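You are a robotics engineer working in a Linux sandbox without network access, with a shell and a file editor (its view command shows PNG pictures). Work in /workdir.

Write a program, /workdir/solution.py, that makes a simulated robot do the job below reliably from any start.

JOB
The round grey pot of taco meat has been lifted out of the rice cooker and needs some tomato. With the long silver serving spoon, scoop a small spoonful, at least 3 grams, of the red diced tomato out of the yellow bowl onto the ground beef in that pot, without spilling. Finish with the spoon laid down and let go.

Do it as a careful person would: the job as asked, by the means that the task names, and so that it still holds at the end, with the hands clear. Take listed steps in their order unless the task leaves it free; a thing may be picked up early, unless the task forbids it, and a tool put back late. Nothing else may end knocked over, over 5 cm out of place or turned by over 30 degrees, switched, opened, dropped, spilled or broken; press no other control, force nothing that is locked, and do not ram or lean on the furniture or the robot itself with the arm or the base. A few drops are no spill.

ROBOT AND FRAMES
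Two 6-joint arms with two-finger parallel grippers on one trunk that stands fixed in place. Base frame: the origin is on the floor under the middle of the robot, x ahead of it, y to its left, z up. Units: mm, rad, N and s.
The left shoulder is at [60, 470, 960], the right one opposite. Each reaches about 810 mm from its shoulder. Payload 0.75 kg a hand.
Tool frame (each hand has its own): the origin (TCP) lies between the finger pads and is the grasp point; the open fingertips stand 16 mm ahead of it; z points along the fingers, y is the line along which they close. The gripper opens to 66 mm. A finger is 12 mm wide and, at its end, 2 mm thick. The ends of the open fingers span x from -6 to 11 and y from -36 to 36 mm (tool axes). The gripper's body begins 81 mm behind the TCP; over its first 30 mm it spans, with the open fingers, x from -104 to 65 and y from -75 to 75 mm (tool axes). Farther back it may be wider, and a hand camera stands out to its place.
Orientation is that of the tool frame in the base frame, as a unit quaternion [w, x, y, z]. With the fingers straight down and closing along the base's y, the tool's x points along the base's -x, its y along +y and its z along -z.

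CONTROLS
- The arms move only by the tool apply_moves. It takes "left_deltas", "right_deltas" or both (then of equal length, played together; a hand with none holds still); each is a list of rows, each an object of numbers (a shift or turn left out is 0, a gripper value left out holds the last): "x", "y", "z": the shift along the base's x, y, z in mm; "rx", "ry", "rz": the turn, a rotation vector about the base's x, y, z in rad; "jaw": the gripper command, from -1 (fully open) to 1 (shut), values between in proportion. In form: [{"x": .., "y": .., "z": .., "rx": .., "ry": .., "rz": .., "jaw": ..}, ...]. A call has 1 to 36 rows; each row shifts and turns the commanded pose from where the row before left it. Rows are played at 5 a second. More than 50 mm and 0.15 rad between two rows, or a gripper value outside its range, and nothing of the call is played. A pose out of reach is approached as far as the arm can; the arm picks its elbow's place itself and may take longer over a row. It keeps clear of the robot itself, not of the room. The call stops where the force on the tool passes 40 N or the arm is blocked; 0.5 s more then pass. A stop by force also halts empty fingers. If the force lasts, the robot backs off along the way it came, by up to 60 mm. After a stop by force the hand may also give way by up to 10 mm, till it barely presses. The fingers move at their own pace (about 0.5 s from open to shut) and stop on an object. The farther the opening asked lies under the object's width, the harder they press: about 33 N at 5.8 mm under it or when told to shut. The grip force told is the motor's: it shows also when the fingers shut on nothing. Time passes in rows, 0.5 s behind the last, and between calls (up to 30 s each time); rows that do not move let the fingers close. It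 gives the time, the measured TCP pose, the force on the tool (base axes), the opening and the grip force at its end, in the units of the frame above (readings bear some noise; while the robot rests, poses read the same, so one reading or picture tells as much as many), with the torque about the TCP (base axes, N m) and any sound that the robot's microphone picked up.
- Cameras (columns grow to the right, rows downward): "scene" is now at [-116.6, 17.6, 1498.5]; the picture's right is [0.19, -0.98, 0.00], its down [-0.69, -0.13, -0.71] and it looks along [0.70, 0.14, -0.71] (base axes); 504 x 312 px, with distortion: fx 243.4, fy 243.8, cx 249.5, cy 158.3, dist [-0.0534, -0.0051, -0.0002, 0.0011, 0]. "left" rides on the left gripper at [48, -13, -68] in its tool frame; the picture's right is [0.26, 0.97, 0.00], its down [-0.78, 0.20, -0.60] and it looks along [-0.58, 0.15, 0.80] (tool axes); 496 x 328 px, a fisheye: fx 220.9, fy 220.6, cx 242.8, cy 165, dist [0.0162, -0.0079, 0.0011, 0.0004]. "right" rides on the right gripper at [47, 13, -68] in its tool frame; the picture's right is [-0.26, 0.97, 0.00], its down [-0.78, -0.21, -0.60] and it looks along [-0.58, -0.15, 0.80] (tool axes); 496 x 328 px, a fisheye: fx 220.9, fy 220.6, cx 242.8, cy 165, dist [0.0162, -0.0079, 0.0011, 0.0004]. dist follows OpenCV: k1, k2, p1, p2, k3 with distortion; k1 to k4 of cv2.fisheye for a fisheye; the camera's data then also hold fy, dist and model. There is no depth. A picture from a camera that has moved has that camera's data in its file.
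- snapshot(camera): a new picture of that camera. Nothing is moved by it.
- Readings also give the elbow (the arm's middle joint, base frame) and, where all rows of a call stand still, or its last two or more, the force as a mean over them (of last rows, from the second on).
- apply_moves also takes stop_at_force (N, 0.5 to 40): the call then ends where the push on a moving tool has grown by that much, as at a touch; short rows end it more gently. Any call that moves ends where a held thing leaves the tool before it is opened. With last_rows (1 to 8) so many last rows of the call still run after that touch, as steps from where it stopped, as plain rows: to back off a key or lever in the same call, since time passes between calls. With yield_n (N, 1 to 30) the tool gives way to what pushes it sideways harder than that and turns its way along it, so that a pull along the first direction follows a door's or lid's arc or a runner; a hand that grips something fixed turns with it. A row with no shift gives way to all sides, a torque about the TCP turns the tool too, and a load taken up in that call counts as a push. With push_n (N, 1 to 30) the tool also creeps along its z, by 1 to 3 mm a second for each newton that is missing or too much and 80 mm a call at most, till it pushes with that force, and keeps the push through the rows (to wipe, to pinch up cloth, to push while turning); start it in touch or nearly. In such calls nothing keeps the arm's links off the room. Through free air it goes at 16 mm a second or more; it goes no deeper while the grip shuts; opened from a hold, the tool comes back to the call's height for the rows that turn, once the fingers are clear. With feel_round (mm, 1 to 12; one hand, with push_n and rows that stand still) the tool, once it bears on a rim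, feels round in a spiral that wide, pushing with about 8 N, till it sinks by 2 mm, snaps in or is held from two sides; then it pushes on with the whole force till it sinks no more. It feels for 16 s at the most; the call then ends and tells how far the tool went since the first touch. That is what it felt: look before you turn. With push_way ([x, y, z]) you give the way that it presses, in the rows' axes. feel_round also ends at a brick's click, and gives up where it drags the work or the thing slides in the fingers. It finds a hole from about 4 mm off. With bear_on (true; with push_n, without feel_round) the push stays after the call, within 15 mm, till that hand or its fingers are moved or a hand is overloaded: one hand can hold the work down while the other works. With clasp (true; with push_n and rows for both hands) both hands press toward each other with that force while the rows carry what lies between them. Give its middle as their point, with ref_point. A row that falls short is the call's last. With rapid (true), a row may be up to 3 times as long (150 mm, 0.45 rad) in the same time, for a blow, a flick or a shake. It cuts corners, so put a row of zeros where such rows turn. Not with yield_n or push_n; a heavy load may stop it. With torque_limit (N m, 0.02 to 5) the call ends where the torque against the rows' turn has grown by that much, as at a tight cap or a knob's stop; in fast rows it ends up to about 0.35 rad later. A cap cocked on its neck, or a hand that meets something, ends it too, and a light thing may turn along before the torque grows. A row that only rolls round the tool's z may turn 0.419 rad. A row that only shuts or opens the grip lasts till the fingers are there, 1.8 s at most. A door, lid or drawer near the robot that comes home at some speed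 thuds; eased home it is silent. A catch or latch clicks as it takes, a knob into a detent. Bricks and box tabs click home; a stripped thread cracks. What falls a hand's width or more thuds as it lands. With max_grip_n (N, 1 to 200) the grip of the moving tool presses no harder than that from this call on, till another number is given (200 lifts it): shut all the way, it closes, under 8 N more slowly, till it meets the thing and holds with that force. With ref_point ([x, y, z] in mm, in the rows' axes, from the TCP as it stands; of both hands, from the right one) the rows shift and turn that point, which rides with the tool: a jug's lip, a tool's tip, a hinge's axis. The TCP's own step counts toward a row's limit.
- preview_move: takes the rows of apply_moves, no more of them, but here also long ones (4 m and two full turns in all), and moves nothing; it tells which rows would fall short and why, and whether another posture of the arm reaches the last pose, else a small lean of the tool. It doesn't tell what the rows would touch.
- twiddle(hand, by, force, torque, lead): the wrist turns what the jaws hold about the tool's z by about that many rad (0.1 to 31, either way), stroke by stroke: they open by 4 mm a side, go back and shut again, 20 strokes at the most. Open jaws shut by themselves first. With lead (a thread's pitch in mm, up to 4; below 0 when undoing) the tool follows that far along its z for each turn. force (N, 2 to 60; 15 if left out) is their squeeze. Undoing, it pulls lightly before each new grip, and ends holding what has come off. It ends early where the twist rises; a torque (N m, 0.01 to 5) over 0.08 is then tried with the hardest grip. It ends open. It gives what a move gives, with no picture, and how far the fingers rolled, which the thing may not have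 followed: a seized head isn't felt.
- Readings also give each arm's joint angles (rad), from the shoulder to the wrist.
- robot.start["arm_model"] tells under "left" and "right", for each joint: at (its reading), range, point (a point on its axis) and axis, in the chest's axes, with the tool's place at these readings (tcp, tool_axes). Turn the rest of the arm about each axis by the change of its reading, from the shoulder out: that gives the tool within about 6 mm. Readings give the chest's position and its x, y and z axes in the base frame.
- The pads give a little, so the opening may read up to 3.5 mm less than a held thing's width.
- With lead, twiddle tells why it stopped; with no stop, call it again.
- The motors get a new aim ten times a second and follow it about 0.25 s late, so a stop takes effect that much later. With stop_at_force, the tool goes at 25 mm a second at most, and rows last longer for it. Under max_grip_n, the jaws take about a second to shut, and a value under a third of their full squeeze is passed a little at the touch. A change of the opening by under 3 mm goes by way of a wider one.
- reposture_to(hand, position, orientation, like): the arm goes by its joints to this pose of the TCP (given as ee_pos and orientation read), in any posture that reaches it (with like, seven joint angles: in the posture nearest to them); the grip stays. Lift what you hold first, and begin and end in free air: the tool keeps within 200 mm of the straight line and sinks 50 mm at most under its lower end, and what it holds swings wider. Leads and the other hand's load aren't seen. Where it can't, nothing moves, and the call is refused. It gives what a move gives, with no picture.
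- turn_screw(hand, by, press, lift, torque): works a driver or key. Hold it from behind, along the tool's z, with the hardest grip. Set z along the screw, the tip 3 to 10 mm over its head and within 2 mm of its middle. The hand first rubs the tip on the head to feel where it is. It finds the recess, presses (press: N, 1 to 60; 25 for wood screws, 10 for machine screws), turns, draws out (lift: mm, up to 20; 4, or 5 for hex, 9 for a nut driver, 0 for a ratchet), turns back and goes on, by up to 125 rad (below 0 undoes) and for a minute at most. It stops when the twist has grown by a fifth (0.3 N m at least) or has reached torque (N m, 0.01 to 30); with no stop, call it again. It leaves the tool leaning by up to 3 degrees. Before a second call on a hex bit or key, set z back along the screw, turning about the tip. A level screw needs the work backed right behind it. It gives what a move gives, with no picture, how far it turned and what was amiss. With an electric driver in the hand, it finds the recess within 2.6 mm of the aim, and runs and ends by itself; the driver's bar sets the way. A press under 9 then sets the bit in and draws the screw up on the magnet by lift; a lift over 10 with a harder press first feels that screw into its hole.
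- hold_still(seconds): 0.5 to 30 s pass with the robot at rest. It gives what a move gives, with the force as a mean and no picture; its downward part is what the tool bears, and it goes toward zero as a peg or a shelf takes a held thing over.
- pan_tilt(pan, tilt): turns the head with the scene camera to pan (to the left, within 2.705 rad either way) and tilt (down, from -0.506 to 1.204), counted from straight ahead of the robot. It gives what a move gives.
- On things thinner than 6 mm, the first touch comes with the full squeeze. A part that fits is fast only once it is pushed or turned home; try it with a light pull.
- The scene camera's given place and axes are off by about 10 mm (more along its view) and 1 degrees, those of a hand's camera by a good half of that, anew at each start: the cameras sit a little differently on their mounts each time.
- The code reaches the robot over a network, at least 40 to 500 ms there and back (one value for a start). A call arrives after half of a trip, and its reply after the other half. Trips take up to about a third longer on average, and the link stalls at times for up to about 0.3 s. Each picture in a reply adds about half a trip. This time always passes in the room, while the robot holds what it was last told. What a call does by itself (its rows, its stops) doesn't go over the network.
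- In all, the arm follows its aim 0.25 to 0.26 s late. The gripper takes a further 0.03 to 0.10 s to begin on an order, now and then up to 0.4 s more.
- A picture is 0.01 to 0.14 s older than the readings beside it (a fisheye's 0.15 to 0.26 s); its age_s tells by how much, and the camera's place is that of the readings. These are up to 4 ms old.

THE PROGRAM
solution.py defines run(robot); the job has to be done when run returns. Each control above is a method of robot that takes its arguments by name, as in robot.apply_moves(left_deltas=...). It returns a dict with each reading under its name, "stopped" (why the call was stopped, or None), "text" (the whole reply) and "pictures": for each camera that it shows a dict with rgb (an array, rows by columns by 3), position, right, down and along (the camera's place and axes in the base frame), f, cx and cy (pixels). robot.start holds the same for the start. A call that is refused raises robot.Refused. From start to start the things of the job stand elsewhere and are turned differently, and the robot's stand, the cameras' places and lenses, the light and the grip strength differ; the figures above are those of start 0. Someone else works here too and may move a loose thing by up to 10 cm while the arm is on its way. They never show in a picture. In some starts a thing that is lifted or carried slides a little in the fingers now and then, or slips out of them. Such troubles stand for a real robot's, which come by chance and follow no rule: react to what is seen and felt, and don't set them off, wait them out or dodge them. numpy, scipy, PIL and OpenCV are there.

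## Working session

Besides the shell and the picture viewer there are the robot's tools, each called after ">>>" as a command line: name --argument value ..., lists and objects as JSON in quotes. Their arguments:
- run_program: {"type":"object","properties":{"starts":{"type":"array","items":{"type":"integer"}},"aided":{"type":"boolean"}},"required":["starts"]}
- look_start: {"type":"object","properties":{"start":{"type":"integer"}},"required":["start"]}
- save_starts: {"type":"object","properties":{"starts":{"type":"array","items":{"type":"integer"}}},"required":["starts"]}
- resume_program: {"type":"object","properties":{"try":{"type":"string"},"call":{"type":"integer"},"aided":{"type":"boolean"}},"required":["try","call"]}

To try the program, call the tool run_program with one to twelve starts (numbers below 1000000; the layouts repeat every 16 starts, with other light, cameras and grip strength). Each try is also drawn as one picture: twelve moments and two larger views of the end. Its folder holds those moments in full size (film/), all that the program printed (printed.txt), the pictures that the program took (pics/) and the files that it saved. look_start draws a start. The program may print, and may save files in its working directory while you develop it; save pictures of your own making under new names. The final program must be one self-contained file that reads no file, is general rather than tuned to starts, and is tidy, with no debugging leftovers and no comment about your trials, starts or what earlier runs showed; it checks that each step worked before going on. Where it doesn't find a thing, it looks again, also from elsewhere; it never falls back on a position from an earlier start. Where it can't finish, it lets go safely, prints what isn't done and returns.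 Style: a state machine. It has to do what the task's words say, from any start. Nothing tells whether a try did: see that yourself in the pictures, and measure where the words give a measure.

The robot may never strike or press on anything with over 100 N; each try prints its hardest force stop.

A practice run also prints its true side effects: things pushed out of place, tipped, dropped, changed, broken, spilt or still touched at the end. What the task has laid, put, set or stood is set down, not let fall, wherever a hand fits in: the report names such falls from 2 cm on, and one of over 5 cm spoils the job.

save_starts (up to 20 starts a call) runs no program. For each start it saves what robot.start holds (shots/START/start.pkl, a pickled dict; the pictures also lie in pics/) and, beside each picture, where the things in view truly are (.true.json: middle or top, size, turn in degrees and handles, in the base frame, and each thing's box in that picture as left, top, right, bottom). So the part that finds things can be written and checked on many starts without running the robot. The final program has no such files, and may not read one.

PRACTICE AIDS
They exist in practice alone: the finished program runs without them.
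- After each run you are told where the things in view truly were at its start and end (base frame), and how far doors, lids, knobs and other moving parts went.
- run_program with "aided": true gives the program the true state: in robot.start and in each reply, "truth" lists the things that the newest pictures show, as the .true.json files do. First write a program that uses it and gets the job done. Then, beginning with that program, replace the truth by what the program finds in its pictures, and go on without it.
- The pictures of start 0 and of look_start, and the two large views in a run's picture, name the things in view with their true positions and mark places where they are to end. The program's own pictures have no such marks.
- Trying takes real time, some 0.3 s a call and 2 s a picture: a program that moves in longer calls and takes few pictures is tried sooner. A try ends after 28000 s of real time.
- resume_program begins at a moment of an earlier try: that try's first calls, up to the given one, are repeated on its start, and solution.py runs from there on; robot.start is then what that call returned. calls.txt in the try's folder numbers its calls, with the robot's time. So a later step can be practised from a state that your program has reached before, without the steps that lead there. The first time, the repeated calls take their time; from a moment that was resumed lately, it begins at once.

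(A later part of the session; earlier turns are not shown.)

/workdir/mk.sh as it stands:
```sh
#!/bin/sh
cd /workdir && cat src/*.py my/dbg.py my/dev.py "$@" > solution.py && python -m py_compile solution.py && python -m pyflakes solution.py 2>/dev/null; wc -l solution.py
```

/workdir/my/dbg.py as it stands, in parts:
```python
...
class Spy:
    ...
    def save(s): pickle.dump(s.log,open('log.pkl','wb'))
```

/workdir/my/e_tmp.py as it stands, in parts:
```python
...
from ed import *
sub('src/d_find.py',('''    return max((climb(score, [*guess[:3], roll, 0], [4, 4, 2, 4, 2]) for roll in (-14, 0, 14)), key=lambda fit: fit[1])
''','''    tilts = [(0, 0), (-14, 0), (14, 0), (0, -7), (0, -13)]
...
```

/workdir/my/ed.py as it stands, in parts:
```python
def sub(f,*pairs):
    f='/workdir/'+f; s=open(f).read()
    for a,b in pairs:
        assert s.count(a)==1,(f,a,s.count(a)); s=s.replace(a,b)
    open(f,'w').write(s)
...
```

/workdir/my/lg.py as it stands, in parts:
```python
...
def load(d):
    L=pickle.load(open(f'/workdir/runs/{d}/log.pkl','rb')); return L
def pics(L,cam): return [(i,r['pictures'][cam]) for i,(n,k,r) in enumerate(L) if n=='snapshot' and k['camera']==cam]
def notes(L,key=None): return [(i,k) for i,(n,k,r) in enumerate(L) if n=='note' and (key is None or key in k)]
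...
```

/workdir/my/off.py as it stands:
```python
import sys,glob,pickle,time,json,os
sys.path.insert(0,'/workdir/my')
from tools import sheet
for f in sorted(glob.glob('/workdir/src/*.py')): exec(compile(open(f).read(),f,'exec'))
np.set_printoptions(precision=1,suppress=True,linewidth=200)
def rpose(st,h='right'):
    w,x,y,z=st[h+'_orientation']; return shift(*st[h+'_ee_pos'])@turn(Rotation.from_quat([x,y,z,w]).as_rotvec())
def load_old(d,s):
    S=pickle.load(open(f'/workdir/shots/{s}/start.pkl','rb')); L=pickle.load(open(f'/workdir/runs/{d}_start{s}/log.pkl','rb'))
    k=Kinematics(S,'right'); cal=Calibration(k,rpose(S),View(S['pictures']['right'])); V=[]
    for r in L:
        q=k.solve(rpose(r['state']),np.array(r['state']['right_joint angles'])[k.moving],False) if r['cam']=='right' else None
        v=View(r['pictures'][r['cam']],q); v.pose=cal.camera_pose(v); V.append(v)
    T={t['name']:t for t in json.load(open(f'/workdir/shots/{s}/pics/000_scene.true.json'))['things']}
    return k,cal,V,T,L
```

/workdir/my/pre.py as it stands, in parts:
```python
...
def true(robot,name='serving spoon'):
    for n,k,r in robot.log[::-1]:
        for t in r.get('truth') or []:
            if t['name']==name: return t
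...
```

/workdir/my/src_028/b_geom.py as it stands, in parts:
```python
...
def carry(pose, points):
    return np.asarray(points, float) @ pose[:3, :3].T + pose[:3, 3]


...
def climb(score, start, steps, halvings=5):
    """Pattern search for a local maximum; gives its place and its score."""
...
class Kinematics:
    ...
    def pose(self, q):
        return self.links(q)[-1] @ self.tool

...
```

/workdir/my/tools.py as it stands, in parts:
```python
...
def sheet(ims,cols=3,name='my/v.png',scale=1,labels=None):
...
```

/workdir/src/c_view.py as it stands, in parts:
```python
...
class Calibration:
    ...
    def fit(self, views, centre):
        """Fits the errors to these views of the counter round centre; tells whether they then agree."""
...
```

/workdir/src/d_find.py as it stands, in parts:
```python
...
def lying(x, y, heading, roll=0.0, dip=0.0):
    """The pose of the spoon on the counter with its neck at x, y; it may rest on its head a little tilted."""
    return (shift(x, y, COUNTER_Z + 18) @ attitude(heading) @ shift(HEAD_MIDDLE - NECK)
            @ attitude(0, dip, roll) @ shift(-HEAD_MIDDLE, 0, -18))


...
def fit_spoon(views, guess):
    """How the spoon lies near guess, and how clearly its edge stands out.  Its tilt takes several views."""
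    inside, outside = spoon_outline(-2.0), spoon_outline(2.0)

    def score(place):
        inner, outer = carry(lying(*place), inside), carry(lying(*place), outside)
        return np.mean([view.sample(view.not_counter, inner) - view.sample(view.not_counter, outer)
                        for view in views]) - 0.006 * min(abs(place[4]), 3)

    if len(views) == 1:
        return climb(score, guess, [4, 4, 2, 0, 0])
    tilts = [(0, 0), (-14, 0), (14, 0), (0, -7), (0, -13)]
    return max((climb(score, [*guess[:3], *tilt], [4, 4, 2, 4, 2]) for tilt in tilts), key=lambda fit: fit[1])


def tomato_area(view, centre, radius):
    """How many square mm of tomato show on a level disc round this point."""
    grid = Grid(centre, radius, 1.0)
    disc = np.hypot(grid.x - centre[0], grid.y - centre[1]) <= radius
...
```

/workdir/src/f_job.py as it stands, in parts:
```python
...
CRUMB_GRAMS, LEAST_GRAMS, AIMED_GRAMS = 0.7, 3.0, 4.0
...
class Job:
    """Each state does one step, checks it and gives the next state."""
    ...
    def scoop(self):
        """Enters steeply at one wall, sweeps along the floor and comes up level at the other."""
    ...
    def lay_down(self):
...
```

```bash
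cd /workdir && cat my/inj1.py; echo ------; cat my/dev.py; echo ------; cat my/dbg.py | head -40; echo ------; cat my/k7.py; echo -----; cat my/ed.py; echo ----; cat my/t30.py
```

```text
CASES=[[(-75,0,0),(0,-95,20),(60,-70,-25)],[(-60,70,-15),(-40,-60,35),(20,55,12)],[(-90,10,5),(-30,90,25),(85,-95,0)],[(-50,-80,-35),(30,50,-5),(-85,-30,-12)]]
def run(robot):
    global SPY
    SPY=Spy(robot); job=Job(SPY)
    T={t['name']:t['centre'] for t in robot.start['truth']}
    cases=CASES[{(340,-143):0,(390,-143):1,(440,-143):2}.get((round(T['serving spoon'][0]),round(T['serving spoon'][1])),3)]
    first=[]; scoop=Job.scoop
    def fake(self):
        if not cases: return scoop(self)
        if not first: first.append(self.home.copy())
        c=cases.pop(0); print('\nCASE',c)
        mid=carry(lying(*first[0]),[134,0,0])[:2]+c[:2]; h=first[0][2]+c[2]
        self.home=np.r_[mid+53*np.array([np.cos(np.radians(h)),np.sin(np.radians(h))]),h]; self.visits.clear()
        nxt=self.lay_down(); self.home=None; return nxt
    Job.scoop=fake
    try: job.run()
    finally: SPY.save()
------


SPY=None
def note(**kw):
    SPY.note(**kw)
    k=next(iter(kw))
    if k=='tipping' and kw[k] in((30,0),(65,0)) or k in('pot','bowl') and np.hypot(*kw[k])<3: return
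    print(k,*['%.2f'%x if abs(x)<1 else '%.1f'%x if abs(x)<100 else '%.0f'%x for x in kw[k]],end=' | ')
def run(robot):
    global SPY
    SPY=Spy(robot)
    try: Job(SPY).run()
    finally: SPY.save()
------


import pickle
np.set_printoptions(precision=1, suppress=True, linewidth=160)
class Spy:
    def __init__(s, robot): s._r=robot; s.start=robot.start; s.Refused=robot.Refused; s.log=[('start',{},robot.start)]
    def __getattr__(s, name):
        def call(**kw):
            r=getattr(s._r,name)(**kw); s.log.append((name,kw,r)); return r
        return call
    def note(self,**kw): self.log.append(('note',kw,{}))
    def save(s): pickle.dump(s.log,open('log.pkl','wb'))
------
from t7 import *
import off
from multiprocessing import Pool
off.note=lambda **k:None
S0=pickle.load(open('/workdir/shots/0/start.pkl','rb'))
class Rb: start=S0
def fake_follow(self,waypoints,step=35,turn_step=7,hold=np.eye(4),touching=False):
    p=self.plan(waypoints,max(step,15),max(turn_step,5),hold)
    if p is None: raise Trouble('no way')
    self.q=self.goal_q=p[-1]
Arm.follow=fake_follow
def fake_open(self,o): self.opening=max(o,8.8)
Arm.open_to=fake_open; Arm.look=lambda s:1; Arm.rest=lambda s:None
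Job.confirm_spoon=lambda s,**k:None; Job.find_pot_again=Job.find_bowl_again=lambda s:False; Job.load=lambda s:9*s.loaded
LAY=[((340,-143),(520,-180),(506,8)),((390,-143),(570,-180),(555,45)),((440,-143),(620,-180),(605,25)),((390,-193),(570,-230),(555,-30)),((440,-193),(620,-230),(607,20))]
def one(seed,H=20):
    rs=np.random.RandomState(seed); s,b,p=map(np.array,LAY[seed%5]); J=Job(Rb); J.bowl,J.pot=b*1.,p*1.; J.mind_vessels()
    J.arm.model.errors[:6]=rs.randn(6)*[1,.3,.3,2.5,.7,1.5]
    while 1:
        a=rs.uniform(0,6.28); r=rs.uniform(30,100); h=rs.uniform(-H,H); m=s+r*np.array([np.cos(a),np.sin(a)])
        J.spoon=np.r_[m+53*np.array([np.cos(np.radians(h)),np.sin(np.radians(h))]),h,rs.choice([0,0,15,-15]),0]
        o=carry(lying(*J.spoon),spoon_outline())[:,:2]
        if np.linalg.norm(o-b,axis=1).min()>55 and np.linalg.norm(o-p,axis=1).min()>96: break
    J.park(J.arm); J.look_from(viewpoint(m,h,30,1070,100),viewpoint(m,h,35,990,98)); st=J.grasp; seq=[]
    try:
        while st.__name__ not in('inspect','clear_view') and len(seq)<20: seq.append(st.__name__); st=st()
    except Trouble as t: return st.__name__,str(t),s,m-s,round(h),J.spoon[3]
    return 'ok' if st.__name__=='inspect' else 'regrasp',
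if __name__=='__main__':
    with Pool(4) as P: R=P.map(one,range(300))
    print(Counter(r[0] for r in R)); [print(*r) for r in [r for r in R if len(r)>1][:30]]
-----
def sub(f,*pairs):
    f='/workdir/'+f; s=open(f).read()
    for a,b in pairs:
        assert s.count(a)==1,(f,a,s.count(a)); s=s.replace(a,b)
    open(f,'w').write(s)
def span(f,a,b,new):
    f='/workdir/'+f; s=open(f).read(); i=s.index(a); j=s.index(b,i) if b else len(s); open(f,'w').write(s[:i]+new+s[j:])
----
from t7 import *
ims=[];lab=[]
for d in sys.argv[1:]:
    L=load(d); cal,qof,n=rig(L); n=notes(L,'errors')[-1][1]; cal.errors=n['errors']
    big=[(i,k) for i,k in notes(L,'load') if k['load'][0]>.7]
    row=[]
    if big:
        i,k=big[-1]; v=View(before(L,i,'scene')); v.pose=cal.camera_pose(v); u,w=v.project(k['head']).astype(int)
        row.append(cv2.resize(before(L,i,'scene')['rgb'][w-16:w+64,u-45:u+35],(300,300),interpolation=cv2.INTER_CUBIC))
    t='%s %s'%(d[4:],[round(float(k['load'][0]),1) for i,k in big])
    for i,k in notes(L,'served')[-1:]:
        q=qof([x[2] for x in L[:i] if x[0]=='hold_still'][-1]); v=View(before(L,i,'right'),q); v.pose=cal.camera_pose(v)
        for c,r,z in ((n['p'],100,996),):
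            P=Grid(c,r,2*r/299).at(z); row.append(np.dstack([v.sample(v.rgb[...,j],P) for j in range(3)]).clip(0,255).astype(np.uint8).transpose(1,0,2)[::-1,::-1])
        t+=' served %s'%np.round(k['served'],1)
    p=pics(L,'scene')[-1][1]; v=View(p); v.pose=cal.camera_pose(v); u,w=v.project(np.r_[n['b'],920]).astype(int)
    row.append(cv2.resize(p['rgb'][w-30:w+70,u-40:u+26],(198,300),interpolation=cv2.INTER_CUBIC))
    ims.append(np.hstack(row)); lab.append(t)
sheet(ims,2,labels=lab)
```

```bash
cd /workdir/my && python -c "
from ed import *
sub('src/f_job.py',('for steeper in (0, 6, 12, 20):','for steeper in (0, 6, 12, 20, 30):'))
" && cd .. && ./mk.sh my/inj1.py && cat my/t7.py | head -30 && cd my && time python k7.py
```

```text
1039 solution.py
from lg import *
def before(L,i,cam): return [p for j,p in pics(L,cam) if j<i][-1]
if __name__=='__main__':
  ims=[];lab=[]
  for d in ('018_start16','018_start19'):
    L=load(d)
    for i,k in notes(L,'served')[:3]: ims.append(before(L,i,'right')['rgb']); lab.append(d+' %.0f'%k['served'][0])
  L=load('018_start25'); 
  for i,p in pics(L,'scene')[:1]+pics(L,'right')[1:6]: ims.append(p['rgb']); lab.append(i)
  sheet(ims,3,labels=lab)
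Counter({'ok': 295, 'lift': 5})
lift the spoon sits badly in the fingers [ 440 -193] [-17.5 -74.2] 8 15.0
lift the spoon sits badly in the fingers [ 390 -143] [-16.8 -53.7] 16 15.0
lift the spoon sits badly in the fingers [ 440 -193] [-23.5 -72.8] 7 15.0
lift the spoon sits badly in the fingers [ 440 -143] [ -2.  -45.2] 15 15.0
lift the spoon sits badly in the fingers [ 440 -193] [ 7.8 32.2] 17 15.0
real	1m13.399s
user	2m18.537s
sys	0m3.371s
```

```bash
cd /workdir && grep -n "steeper in" solution.py && tail -20 solution.py && ls runs | tail -5
```

```text
934:        for steeper in (0, 6, 12, 20, 30):
    finally: SPY.save()


CASES=[[(-75,0,0),(0,-95,20),(60,-70,-25)],[(-60,70,-15),(-40,-60,35),(20,55,12)],[(-90,10,5),(-30,90,25),(85,-95,0)],[(-50,-80,-35),(30,50,-5),(-85,-30,-12)]]
def run(robot):
    global SPY
    SPY=Spy(robot); job=Job(SPY)
    T={t['name']:t['centre'] for t in robot.start['truth']}
    cases=CASES[{(340,-143):0,(390,-143):1,(440,-143):2}.get((round(T['serving spoon'][0]),round(T['serving spoon'][1])),3)]
    first=[]; scoop=Job.scoop
    def fake(self):
        if not cases: return scoop(self)
        if not first: first.append(self.home.copy())
        c=cases.pop(0); print('\nCASE',c)
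        mid=carry(lying(*first[0]),[134,0,0])[:2]+c[:2]; h=first[0][2]+c[2]
        self.home=np.r_[mid+53*np.array([np.cos(np.radians(h)),np.sin(np.radians(h))]),h]; self.visits.clear()
        nxt=self.lay_down(); self.home=None; return nxt
    Job.scoop=fake
    try: job.run()
    finally: SPY.save()
028_start31
029_start17
029_start18
029_start21
029_start22
```

>>> run_program --starts '[17,18,21,22]' --aided true

```text
start 17: the program ran to its end; ended at 741 s after 427 calls; force stops 0; side effects: none; picture: runs/030_start17/film.png
truly, at the start (base frame, mm): serving spoon middle [340.0, -143.0, 910.0], turned 0.0 degrees; tomato bowl middle [520.0, -180.0, 926.0], turned -90.0 degrees; inner pot middle [501.0, 8.0, 962.0], turned -89.0 degrees; small bowl middle [570.0, 445.0, 920.0], turned -90.0 degrees; taco shell middle [602.0, 573.0, 932.0], turned 4.0 degrees; taco shell middle [602.0, 645.0, 932.0], turned 1.0 degrees; taco platter middle [602.0, 645.0, 907.0], turned -89.0 degrees; taco shell middle [602.0, 717.0, 932.0], turned -2.0 degrees; utensil drawer middle [446.0, 406.0, 742.0], slid to 0.0 (shut 0.0, open 340.0); measuring jug middle [772.0, 491.0, 973.0], turned 110.0 degrees; cook button middle [710.0, -121.0, 963.0], slid to -0.0 (shut 0.0, open 2.0); linen drawer middle [446.0, -16.0, 742.0], slid to 0.0 (shut 0.0, open 340.0); lid release button middle [685.0, 30.0, 1028.0], slid to -0.0 (shut 0.0, open 4.0); potato wedge bag middle [708.0, 221.0, 920.0]; cheese bowl middle [760.0, 640.0, 926.0], turned -90.0 degrees
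truly, at the end (base frame, mm): serving spoon middle [383.0, -231.0, 911.0], turned -24.0 degrees; tomato bowl middle [519.0, -179.0, 926.0], turned -90.0 degrees; inner pot middle [501.0, 8.0, 962.0], turned -89.0 degrees; black air fryer plug middle [540.0, -638.0, 1062.0], turned 180.0 degrees; small bowl middle [570.0, 445.0, 920.0], turned -90.0 degrees; cooking spoon middle [655.0, -365.0, 915.0], turned 68.0 degrees; taco shell middle [602.0, 573.0, 932.0], turned 4.0 degrees; utensil drawer middle [446.0, 406.0, 742.0], slid to 0.0 (shut 0.0, open 340.0); packet drawer middle [446.0, -439.0, 742.0], slid to 0.0 (shut 0.0, open 340.0)
truly, parts that move: utensil drawer slides from 0 (shut) to 340 (open) mm: 0 at the start, 0 to 0 on the way, 0 at the end; cook button slides from 0 (shut) to 2 (open) mm: -0 at the start, -0 to -0 on the way, -0 at the end; linen drawer slides from 0 (shut) to 340 (open) mm: 0 at the start, 0 to 0 on the way, 0 at the end; lid release button slides from 0 (shut) to 4 (open) mm: -0 at the start, -0 to -0 on the way, -0 at the end; packet drawer slides from 0 (shut) to 340 (open) mm: 0 at the start, 0 to 0 on the way, 0 at the end; rice cooker lid turns from 0 (shut) to 91 (open) degrees: 91 at the start, 91 to 91 on the way, 91 at the end; warm button slides from 0 (shut) to 2 (open) mm: -0 at the start, -0 to -0 on the way, -0 at the end; black air fryer heat dial turns from 0 (shut) to 240 (open) degrees: 0 at the start, 0 to 0 on the way, 0 at the end
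survey 0.44 0.47 -2.5 1.0 2.0 -0.12 | confirm -1.00 -0.23 0.41 | confirm -12.0 0.70 0.30 | grasp -0.20 -1.3 0.24 | 
CASE (-75, 0, 0)
down 1.2 0.13 4.2 | survey 0.34 0.27 -2.2 -0.25 1.2 -8.0 | steeper 0.00 127 | confirm -0.21 1.4 0.40 | confirm -15.6 0.80 0.23 | grasp 0.14 -0.37 0.09 | lift: the spoon sits badly in the fingers
down 0.05 2.0 4.9 | survey 0.34 0.42 -2.5 0.25 1.5 -1.4 | confirm -2.7 0.96 0.40 | confirm -14.0 1.1 0.31 | grasp -1.0 0.05 -0.15 | 
CASE (0, -95, 20)
down 0.08 1.3 2.1 | survey 0.32 0.36 -2.2 0.25 -9.5 -0.88 | confirm -3.7 0.55 0.35 | confirm -5.9 0.55 0.29 | grasp -0.22 0.40 -0.59 | 
CASE (60, -70, -25)
down 1.3 -0.33 2.1 | survey 0.31 0.48 -1.8 0.75 2.8 0.00 | confirm -0.50 -0.45 0.46 | confirm -0.32 -0.87 0.32 | grasp -1.1 1.4 0.15 | fake: the spoon sits badly in the fingers
down 1.5 0.23 3.6 | survey 0.26 0.51 -2.2 1.5 5.0 0.12 | confirm 2.1 0.41 0.46 | confirm 1.4 -0.95 0.30 | grasp -0.50 1.4 0.03 | fake: the spoon is not held by the edges of its handle
down 1.9 0.21 8.7 | survey 0.44 0.43 -2.2 1.0 -0.50 0.25 | confirm -4.8 -1.3 0.43 | confirm 0.01 -0.87 0.33 | grasp 0.12 -0.32 0.02 | fake: the spoon sits badly in the fingers
down 0.45 0.09 2.5 | survey 0.28 0.50 -1.5 0.50 3.5 0.25 | confirm -1.7 1.4 0.45 | confirm 1.4 -0.43 0.34 | grasp -0.42 -0.80 -0.21 | load 9.6 | load 0.00 | down 0.55 0.30 3.3 | served 8.0 9.9 | Done: the tomato is on the beef and the spoon lies on the counter.

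start 18: the program ran to its end; ended at 506 s after 314 calls; force stops 0; side effects: none; picture: runs/030_start18/film.png
truly, at the start (base frame, mm): serving spoon middle [390.0, -143.0, 910.0], turned 0.0 degrees; tomato bowl middle [570.0, -180.0, 926.0], turned -90.0 degrees; inner pot middle [545.0, 43.0, 962.0], turned 5.0 degrees; linen drawer middle [496.0, -16.0, 742.0], slid to 0.0 (shut 0.0, open 340.0)
truly, at the end (base frame, mm): serving spoon middle [409.0, -116.0, 911.0], turned 12.0 degrees; tomato bowl middle [570.0, -179.0, 926.0], turned -90.0 degrees; inner pot middle [545.0, 43.0, 962.0], turned 5.0 degrees; small bowl middle [620.0, 445.0, 920.0], turned -90.0 degrees; utensil drawer middle [496.0, 406.0, 742.0], slid to 0.0 (shut 0.0, open 340.0); taco shell middle [652.0, 573.0, 932.0], turned 4.0 degrees
truly, parts that move: linen drawer slides from 0 (shut) to 340 (open) mm: 0 at the start, 0 to 0 on the way, 0 at the end; packet drawer slides from 0 (shut) to 340 (open) mm: 0 at the start, 0 to 0 on the way, 0 at the end; lid release button slides from 0 (shut) to 4 (open) mm: -0 at the start, -0 to -0 on the way, -0 at the end; cook button slides from 0 (shut) to 2 (open) mm: -0 at the start, -0 to -0 on the way, -0 at the end; warm button slides from 0 (shut) to 2 (open) mm: -0 at the start, -0 to -0 on the way, -0 at the end; black air fryer heat dial turns from 0 (shut) to 240 (open) degrees: 0 at the start, 0 to 0 on the way, 0 at the end; rice cooker lid turns from 0 (shut) to 91 (open) degrees: 91 at the start, 91 to 91 on the way, 91 at the end; utensil drawer slides from 0 (shut) to 340 (open) mm: 0 at the start, 0 to 0 on the way, 0 at the end
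survey 0.47 0.46 -1.8 0.75 3.2 -0.12 | confirm -2.2 0.39 0.42 | confirm -1.2 0.01 0.28 | grasp -1.1 0.57 -0.74 | 
CASE (-60, 70, -15)
down -1.2 -0.76 3.1 | survey 0.39 0.32 -1.2 -0.25 7.8 -5.2 | steeper 0.00 110 | confirm -2.2 1.4 0.41 | confirm -2.8 -0.62 0.30 | grasp -0.77 0.26 0.25 | lift: the spoon sits badly in the fingers
down 1.2 0.60 2.4 | survey 0.47 0.42 -2.0 -0.50 13.2 -1.8 | confirm -2.0 -0.99 0.42 | confirm -3.9 -0.98 0.31 | grasp -0.78 -0.43 -0.76 | 
CASE (-40, -60, 35)
down 0.90 0.56 2.9 | survey 0.37 0.30 -1.2 -1.2 2.0 -3.8 | steeper 0.00 98.0 | confirm -1.7 1.0 0.42 | confirm -7.0 -1.0 0.34 | grasp -0.15 0.65 -0.45 | lift: the spoon sits badly in the fingers
down -1.0 1.7 2.9 | survey 0.37 0.34 -1.2 -0.75 2.5 -2.0 | confirm -0.49 1.1 0.41 | confirm -3.0 0.04 0.36 | grasp -0.96 0.97 0.65 | 
CASE (20, 55, 12)
down 0.63 -2.0 1.8 | survey 0.42 0.50 -1.0 0.00 2.8 0.38 | confirm -2.3 0.97 0.44 | confirm 4.2 -1.0 0.33 | grasp -1.7 0.17 -0.68 | load 11.7 | load 0.00 | down -1.1 1.8 1.4 | served 7.8 8.4 | Done: the tomato is on the beef and the spoon lies on the counter.

start 21: the program ran to its end; ended at 533 s after 345 calls; force stops 0; side effects: none; picture: runs/030_start21/film.png
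truly, at the start (base frame, mm): serving spoon middle [440.0, -143.0, 910.0], turned 0.0 degrees; tomato bowl middle [620.0, -180.0, 926.0], turned -90.0 degrees; inner pot middle [612.0, 15.0, 962.0], turned 178.0 degrees
truly, at the end (base frame, mm): serving spoon middle [340.0, -134.0, 892.0], turned 5.0 degrees; tomato bowl middle [620.0, -180.0, 926.0], turned -90.0 degrees; inner pot middle [612.0, 15.0, 962.0], turned 178.0 degrees; small bowl middle [670.0, 445.0, 920.0], turned -90.0 degrees
truly, parts that move: linen drawer slides from 0 (shut) to 340 (open) mm: 0 at the start, 0 to 0 on the way, 0 at the end; packet drawer slides from 0 (shut) to 340 (open) mm: 0 at the start, 0 to 0 on the way, 0 at the end; lid release button slides from 0 (shut) to 4 (open) mm: -0 at the start, -0 to -0 on the way, -0 at the end; rice cooker lid turns from 0 (shut) to 91 (open) degrees: 91 at the start, 91 to 91 on the way, 91 at the end; cook button slides from 0 (shut) to 2 (open) mm: -0 at the start, -0 to -0 on the way, -0 at the end; warm button slides from 0 (shut) to 2 (open) mm: -0 at the start, -0 to -0 on the way, -0 at the end; black air fryer heat dial turns from 0 (shut) to 240 (open) degrees: 0 at the start, 0 to 0 on the way, 0 at the end
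survey 0.46 0.45 -3.5 0.25 2.0 0.00 | confirm -2.0 0.53 0.42 | confirm -1.7 -0.09 0.32 | grasp -1.0 0.87 -0.57 | 
CASE (-90, 10, 5)
down -0.32 -0.72 3.5 | survey 0.39 0.18 -3.0 0.00 1.2 -13.1 | survey: spoon or bowl is not where it was first seen
survey 0.38 0.18 -3.5 0.00 0.00 -12.8 | survey: spoon or bowl is not where it was first seen
survey 0.39 0.18 -3.2 0.00 0.75 -13.0 | survey: spoon or bowl is not where it was first seen
survey 0.39 0.18 -3.2 -0.25 -1.0 -13.0 | survey: spoon or bowl is not where it was first seen
survey 0.37 0.18 -3.8 0.50 -1.2 -12.9 | survey: spoon or bowl is not where it was first seen
survey 0.38 0.18 -2.2 0.25 0.00 -13.1 | survey: spoon or bowl is not where it was first seen
survey 0.38 0.19 -3.2 0.25 0.00 -13.4 | survey: spoon or bowl is not where it was first seen
survey 0.39 0.18 -3.0 0.00 0.50 -13.0 | survey: spoon or bowl is not where it was first seen
survey 0.38 0.17 -2.8 -0.25 -2.0 -13.0 | survey: spoon or bowl is not where it was first seen
survey 0.39 0.18 -2.8 -0.25 -2.0 -12.2 | survey: spoon or bowl is not where it was first seen
Not done: a spoonful of tomato is not seen on the beef.

start 22: the program ran to its end; ended at 789 s after 472 calls; force stops 0; side effects: none; picture: runs/030_start22/film.png
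truly, at the start (base frame, mm): serving spoon middle [390.0, -193.0, 910.0], turned 0.0 degrees; tomato bowl middle [570.0, -230.0, 926.0], turned -90.0 degrees; inner pot middle [550.0, -30.0, 962.0], turned 172.0 degrees
truly, at the end (base frame, mm): serving spoon middle [295.0, -223.0, 895.0], turned -9.0 degrees; tomato bowl middle [570.0, -230.0, 926.0], turned -90.0 degrees; inner pot middle [550.0, -30.0, 962.0], turned 172.0 degrees; small bowl middle [620.0, 395.0, 920.0], turned -90.0 degrees; black air fryer plug middle [590.0, -688.0, 1062.0], turned 180.0 degrees; taco shell middle [652.0, 523.0, 932.0], turned 4.0 degrees
truly, parts that move: packet drawer slides from 0 (shut) to 340 (open) mm: 0 at the start, 0 to 0 on the way, 0 at the end; linen drawer slides from 0 (shut) to 340 (open) mm: 0 at the start, 0 to 0 on the way, 0 at the end; lid release button slides from 0 (shut) to 4 (open) mm: -0 at the start, -0 to -0 on the way, -0 at the end; cook button slides from 0 (shut) to 2 (open) mm: -0 at the start, -0 to -0 on the way, -0 at the end; warm button slides from 0 (shut) to 2 (open) mm: -0 at the start, -0 to -0 on the way, -0 at the end; black air fryer heat dial turns from 0 (shut) to 240 (open) degrees: 0 at the start, 0 to 0 on the way, 0 at the end; rice cooker lid turns from 0 (shut) to 91 (open) degrees: 91 at the start, 91 to 91 on the way, 91 at the end; utensil drawer slides from 0 (shut) to 340 (open) mm: 0 at the start, 0 to 0 on the way, 0 at the end
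survey 0.40 0.42 -2.5 1.2 2.2 0.00 | confirm -3.7 0.33 0.45 | confirm -4.7 -0.39 0.29 | grasp -0.43 -0.41 0.24 | 
CASE (-50, -80, -35)
down 0.96 0.56 3.3 | survey 0.38 0.22 -1.8 1.5 -2.5 -1.8 | survey: spoon or bowl is not where it was first seen
survey 0.40 0.27 -2.2 1.2 5.5 -2.1 | steeper 0.00 80.0 | confirm 2.2 0.89 0.42 | confirm 1.5 -0.17 0.28 | grasp -0.63 -0.03 -0.20 | 
CASE (30, 50, -5)
down -0.58 1.3 1.4 | survey 0.38 0.42 -2.5 1.5 7.0 -0.12 | confirm -1.3 0.18 0.47 | confirm -3.0 -0.67 0.25 | grasp -0.24 -0.06 1.2 | 
CASE (-85, -30, -12)
down 0.34 -1.1 1.3 | survey 0.33 0.16 -2.5 1.0 -2.5 -10.0 | survey: spoon or bowl is not where it was first seen
survey 0.33 0.16 -2.8 1.2 7.8 -10.5 | survey: spoon or bowl is not where it was first seen
survey 0.34 0.13 -2.8 0.75 15.0 -7.2 | survey: spoon or bowl is not where it was first seen
survey 0.35 0.15 -2.0 0.50 7.8 -9.0 | survey: spoon or bowl is not where it was first seen
survey 0.34 0.13 -2.5 0.75 13.8 -8.1 | survey: spoon or bowl is not where it was first seen
survey 0.33 0.12 -2.8 1.0 17.8 -6.5 | survey: spoon or bowl is not where it was first seen
survey 0.35 0.13 -2.2 1.0 14.5 -7.5 | survey: spoon or bowl is not where it was first seen
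survey 0.34 0.16 -2.8 0.75 1.2 -10.0 | survey: spoon or bowl is not where it was first seen
survey 0.33 0.13 -2.8 1.0 13.8 -8.0 | survey: spoon or bowl is not where it was first seen
survey 0.35 0.17 -2.2 0.50 -2.0 -11.0 | survey: spoon or bowl is not where it was first seen
Not done: a spoonful of tomato is not seen on the beef.
```

```bash
cd /workdir/my && cat lg.py | head -60; cat > t40.py <<'EOF'
from t7 import *
ims=[];lab=[]
for d in ('030_start21','030_start22'):
    L=load(d)
    i,k=notes(L,'survey')[-1]
    for j,p in [x for x in pics(L,'right') if x[0]<i][-6:]:
        ims.append(p['rgb']); lab.append('%s %d'%(d,j))
sheet(ims,3,labels=lab)
EOF
python t40.py
```

```text
from off import *
def load(d):
    L=pickle.load(open(f'/workdir/runs/{d}/log.pkl','rb')); return L
def pics(L,cam): return [(i,r['pictures'][cam]) for i,(n,k,r) in enumerate(L) if n=='snapshot' and k['camera']==cam]
def notes(L,key=None): return [(i,k) for i,(n,k,r) in enumerate(L) if n=='note' and (key is None or key in k)]
def rig(L):
    S=L[0][2]; k=Kinematics(S,'right')
    def qof(r): return k.solve(rpose(r),np.array(r['right_joint angles'])[k.moving],False)
    cal=Calibration(k,k.pose(qof(S)),View(S['pictures']['right'])); n=notes(L,'errors')[0][1]; cal.errors=n['errors']
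    return cal,qof,n
def tr(r,name='serving spoon'):
    for t in r.get('truth') or []:
        if t['name']==name: return t
```

View /workdir/my/v.png

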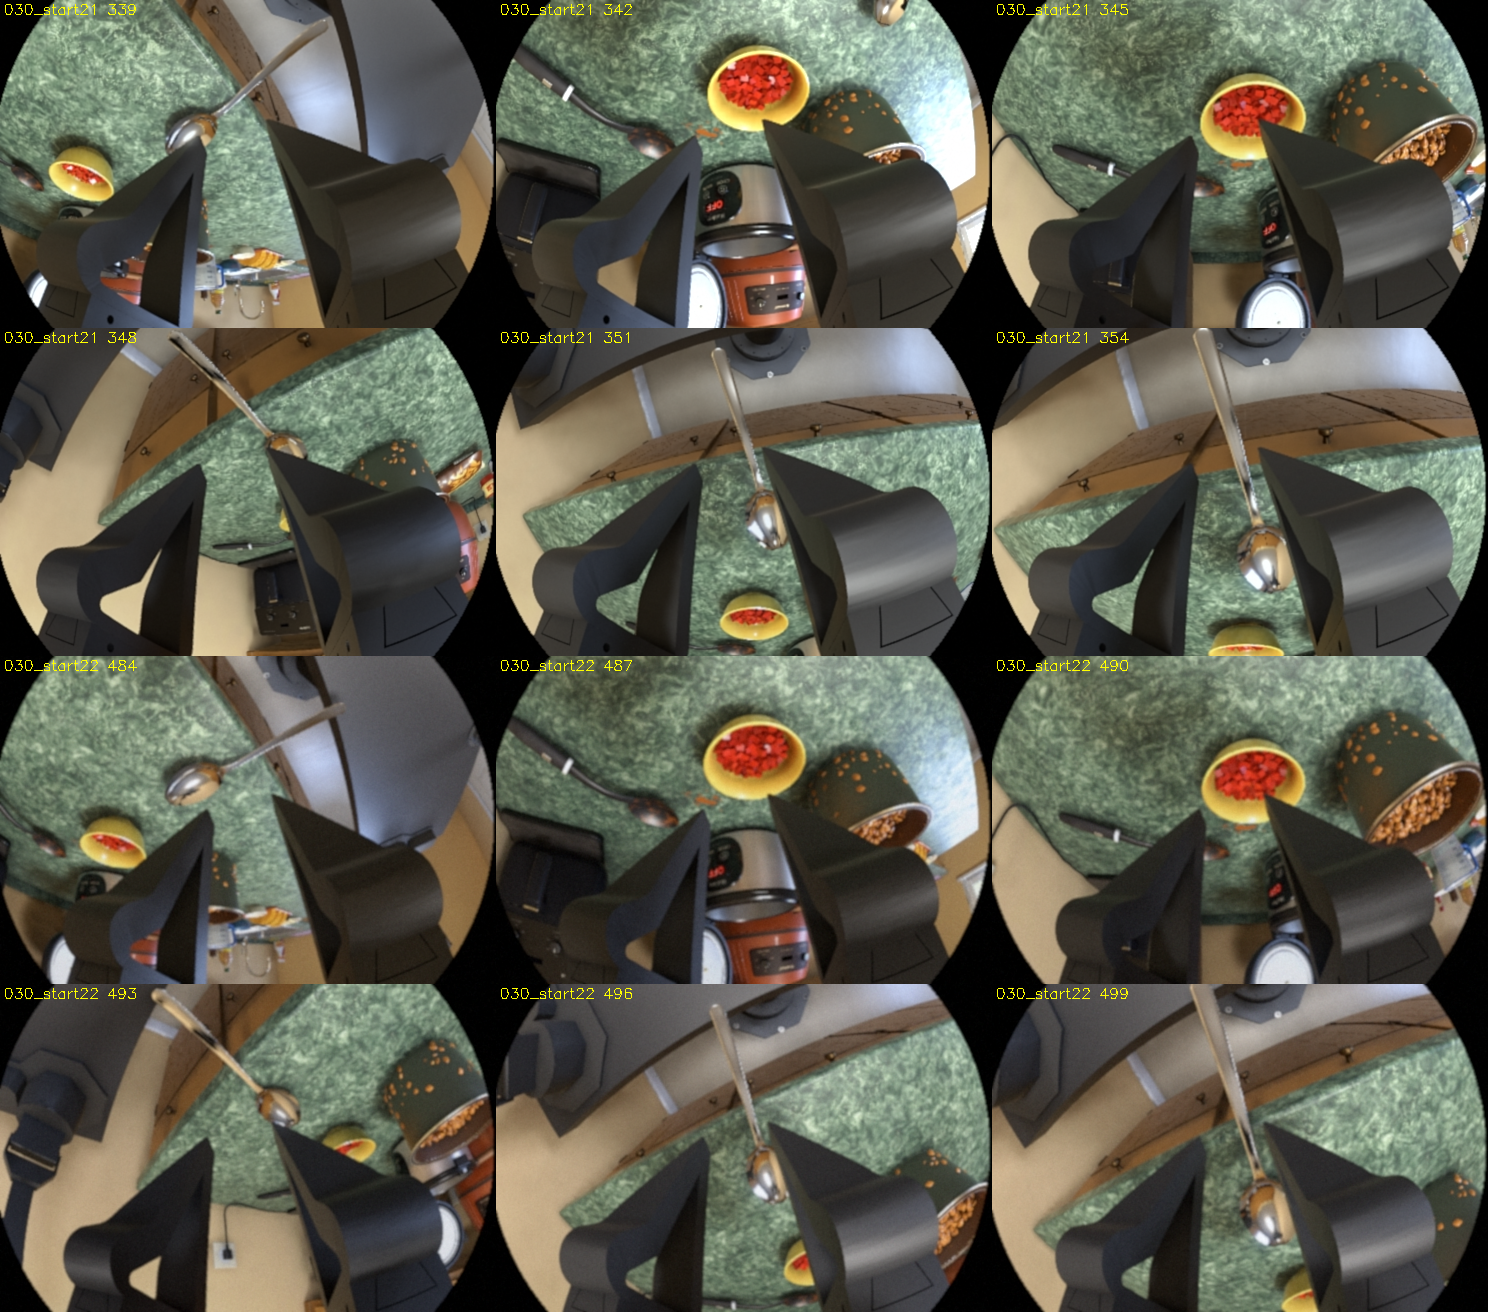

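```bash
cd /workdir/my && python - <<'EOF'
from ed import *
sub('src/d_find.py',('''    if len(views) == 1:
        return climb(score, guess, [4, 4, 2, 0, 0])
    tilts = [(0, 0), (-14, 0), (14, 0), (0, -7), (0, -13)]
    return max((climb(score, [*guess[:3], *tilt], [4, 4, 2, 4, 2]) for tilt in tilts), key=lambda fit: fit[1])
''','''    if len(views) == 1:
        fits = [climb(score, guess, [4, 4, 2, 0, 0])]
    else:
        fits = [climb(score, [*guess[:3], *tilt], [4, 4, 2, 4, 2])
                for tilt in ((0, 0), (-14, 0), (14, 0), (0, -7), (0, -13))]
    best, clarity = max(fits, key=lambda fit: fit[1])
    over_counter = np.interp(best[4], [-13, -1], [0.5, 1])  # it sags where its handle is past the counter's edge
    return best, clarity / over_counter
'''))
EOF
cat > inj2.py <<'EOF'


def run(robot):
    global SPY
    SPY=Spy(robot); job=Job(SPY)
    T={t['name']:t['centre'] for t in robot.start['truth']}
    mode={(340,-143):0,(390,-143):1,(440,-143):2,(390,-193):3}.get((round(T['serving spoon'][0]),round(T['serving spoon'][1])),4)
    print('MODE',mode)
    if mode in(2,3):
        cases=[(-90,10,5)] if mode==2 else [(-85,-30,-12)]
        first=[]; scoop=Job.scoop
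        def fake(self):
            if not cases: return scoop(self)
            if not first: first.append(self.home.copy())
            c=cases.pop(0); print('\nCASE',c)
            mid=carry(lying(*first[0]),[134,0,0])[:2]+c[:2]; h=first[0][2]+c[2]
            self.home=np.r_[mid+53*np.array([np.cos(np.radians(h)),np.sin(np.radians(h))]),h]; self.visits.clear()
            nxt=self.lay_down(); self.home=None; return nxt
        Job.scoop=fake
    if mode==0:   # hand lookouts, second spoonful
        search=Job.search; n=[0]
        def s2(self,spot):
            n[0]+=1
            if n[0]>3: return search(self,spot)
            def blind(v): return None if v.q is None else spot(v)
            blind.__name__=spot.__name__
            v,p=search(self,blind); print('HAND',spot.__name__,p,self.arm.pose[:3,3]); return v,p
        Job.search=s2
        pour=Job.pour; k=[0]
        def pour2(self):
            r=pour(self); k[0]+=1
            return self.approach_bowl if k[0]==1 else r
        Job.pour=pour2
    if mode==1:   # too little once
        global LEAST_GRAMS
        ins=Job.inspect; k=[0]
        def inspect(self):
            global LEAST_GRAMS
            k[0]+=1; LEAST_GRAMS=99 if k[0]==1 else 3
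            return ins(self)
        Job.inspect=inspect
    if mode==4:   # give up while loaded
        c=Job.carry_to_pot
        def carry_to_pot(self):
            c(self); return self.give_up
        Job.carry_to_pot=carry_to_pot
    try: job.run()
    finally: SPY.save()
EOF
cd .. && ./mk.sh my/inj2.py; python - <<'EOF'
import json,glob
for s in range(16):
    f=glob.glob(f'/workdir/shots/{s}/**/*scene*.true.json',recursive=True)
    d=json.load(open(f[0]))
    d=d if isinstance(d,list) else d.get('things',d)
    print(s,[ (t['name'],[round(x) for x in t['centre'][:2]]) for t in d if t['name'] in('serving spoon','inner pot')])
EOF
```

```text
1072 solution.py
0 [('serving spoon', [440, -143]), ('inner pot', [596, 17])]
1 [('serving spoon', [340, -143]), ('inner pot', [501, 8])]
2 [('serving spoon', [390, -143]), ('inner pot', [545, 43])]
3 [('serving spoon', [340, -143]), ('inner pot', [506, 5])]
4 [('serving spoon', [440, -193]), ('inner pot', [612, 31])]
5 [('serving spoon', [440, -143]), ('inner pot', [612, 15])]
6 [('serving spoon', [390, -193]), ('inner pot', [550, -30])]
7 [('serving spoon', [340, -143]), ('inner pot', [506, 5])]
8 [('serving spoon', [340, -143]), ('inner pot', [507, 12])]
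9 [('serving spoon', [440, -143]), ('inner pot', [604, 61])]
10 [('serving spoon', [390, -143]), ('inner pot', [564, 47])]
11 [('serving spoon', [440, -193]), ('inner pot', [602, 6])]
12 [('serving spoon', [440, -143]), ('inner pot', [598, 48])]
13 [('serving spoon', [340, -143]), ('inner pot', [510, 31])]
14 [('serving spoon', [440, -143]), ('inner pot', [596, 29])]
15 [('serving spoon', [390, -193]), ('inner pot', [561, -33])]
```

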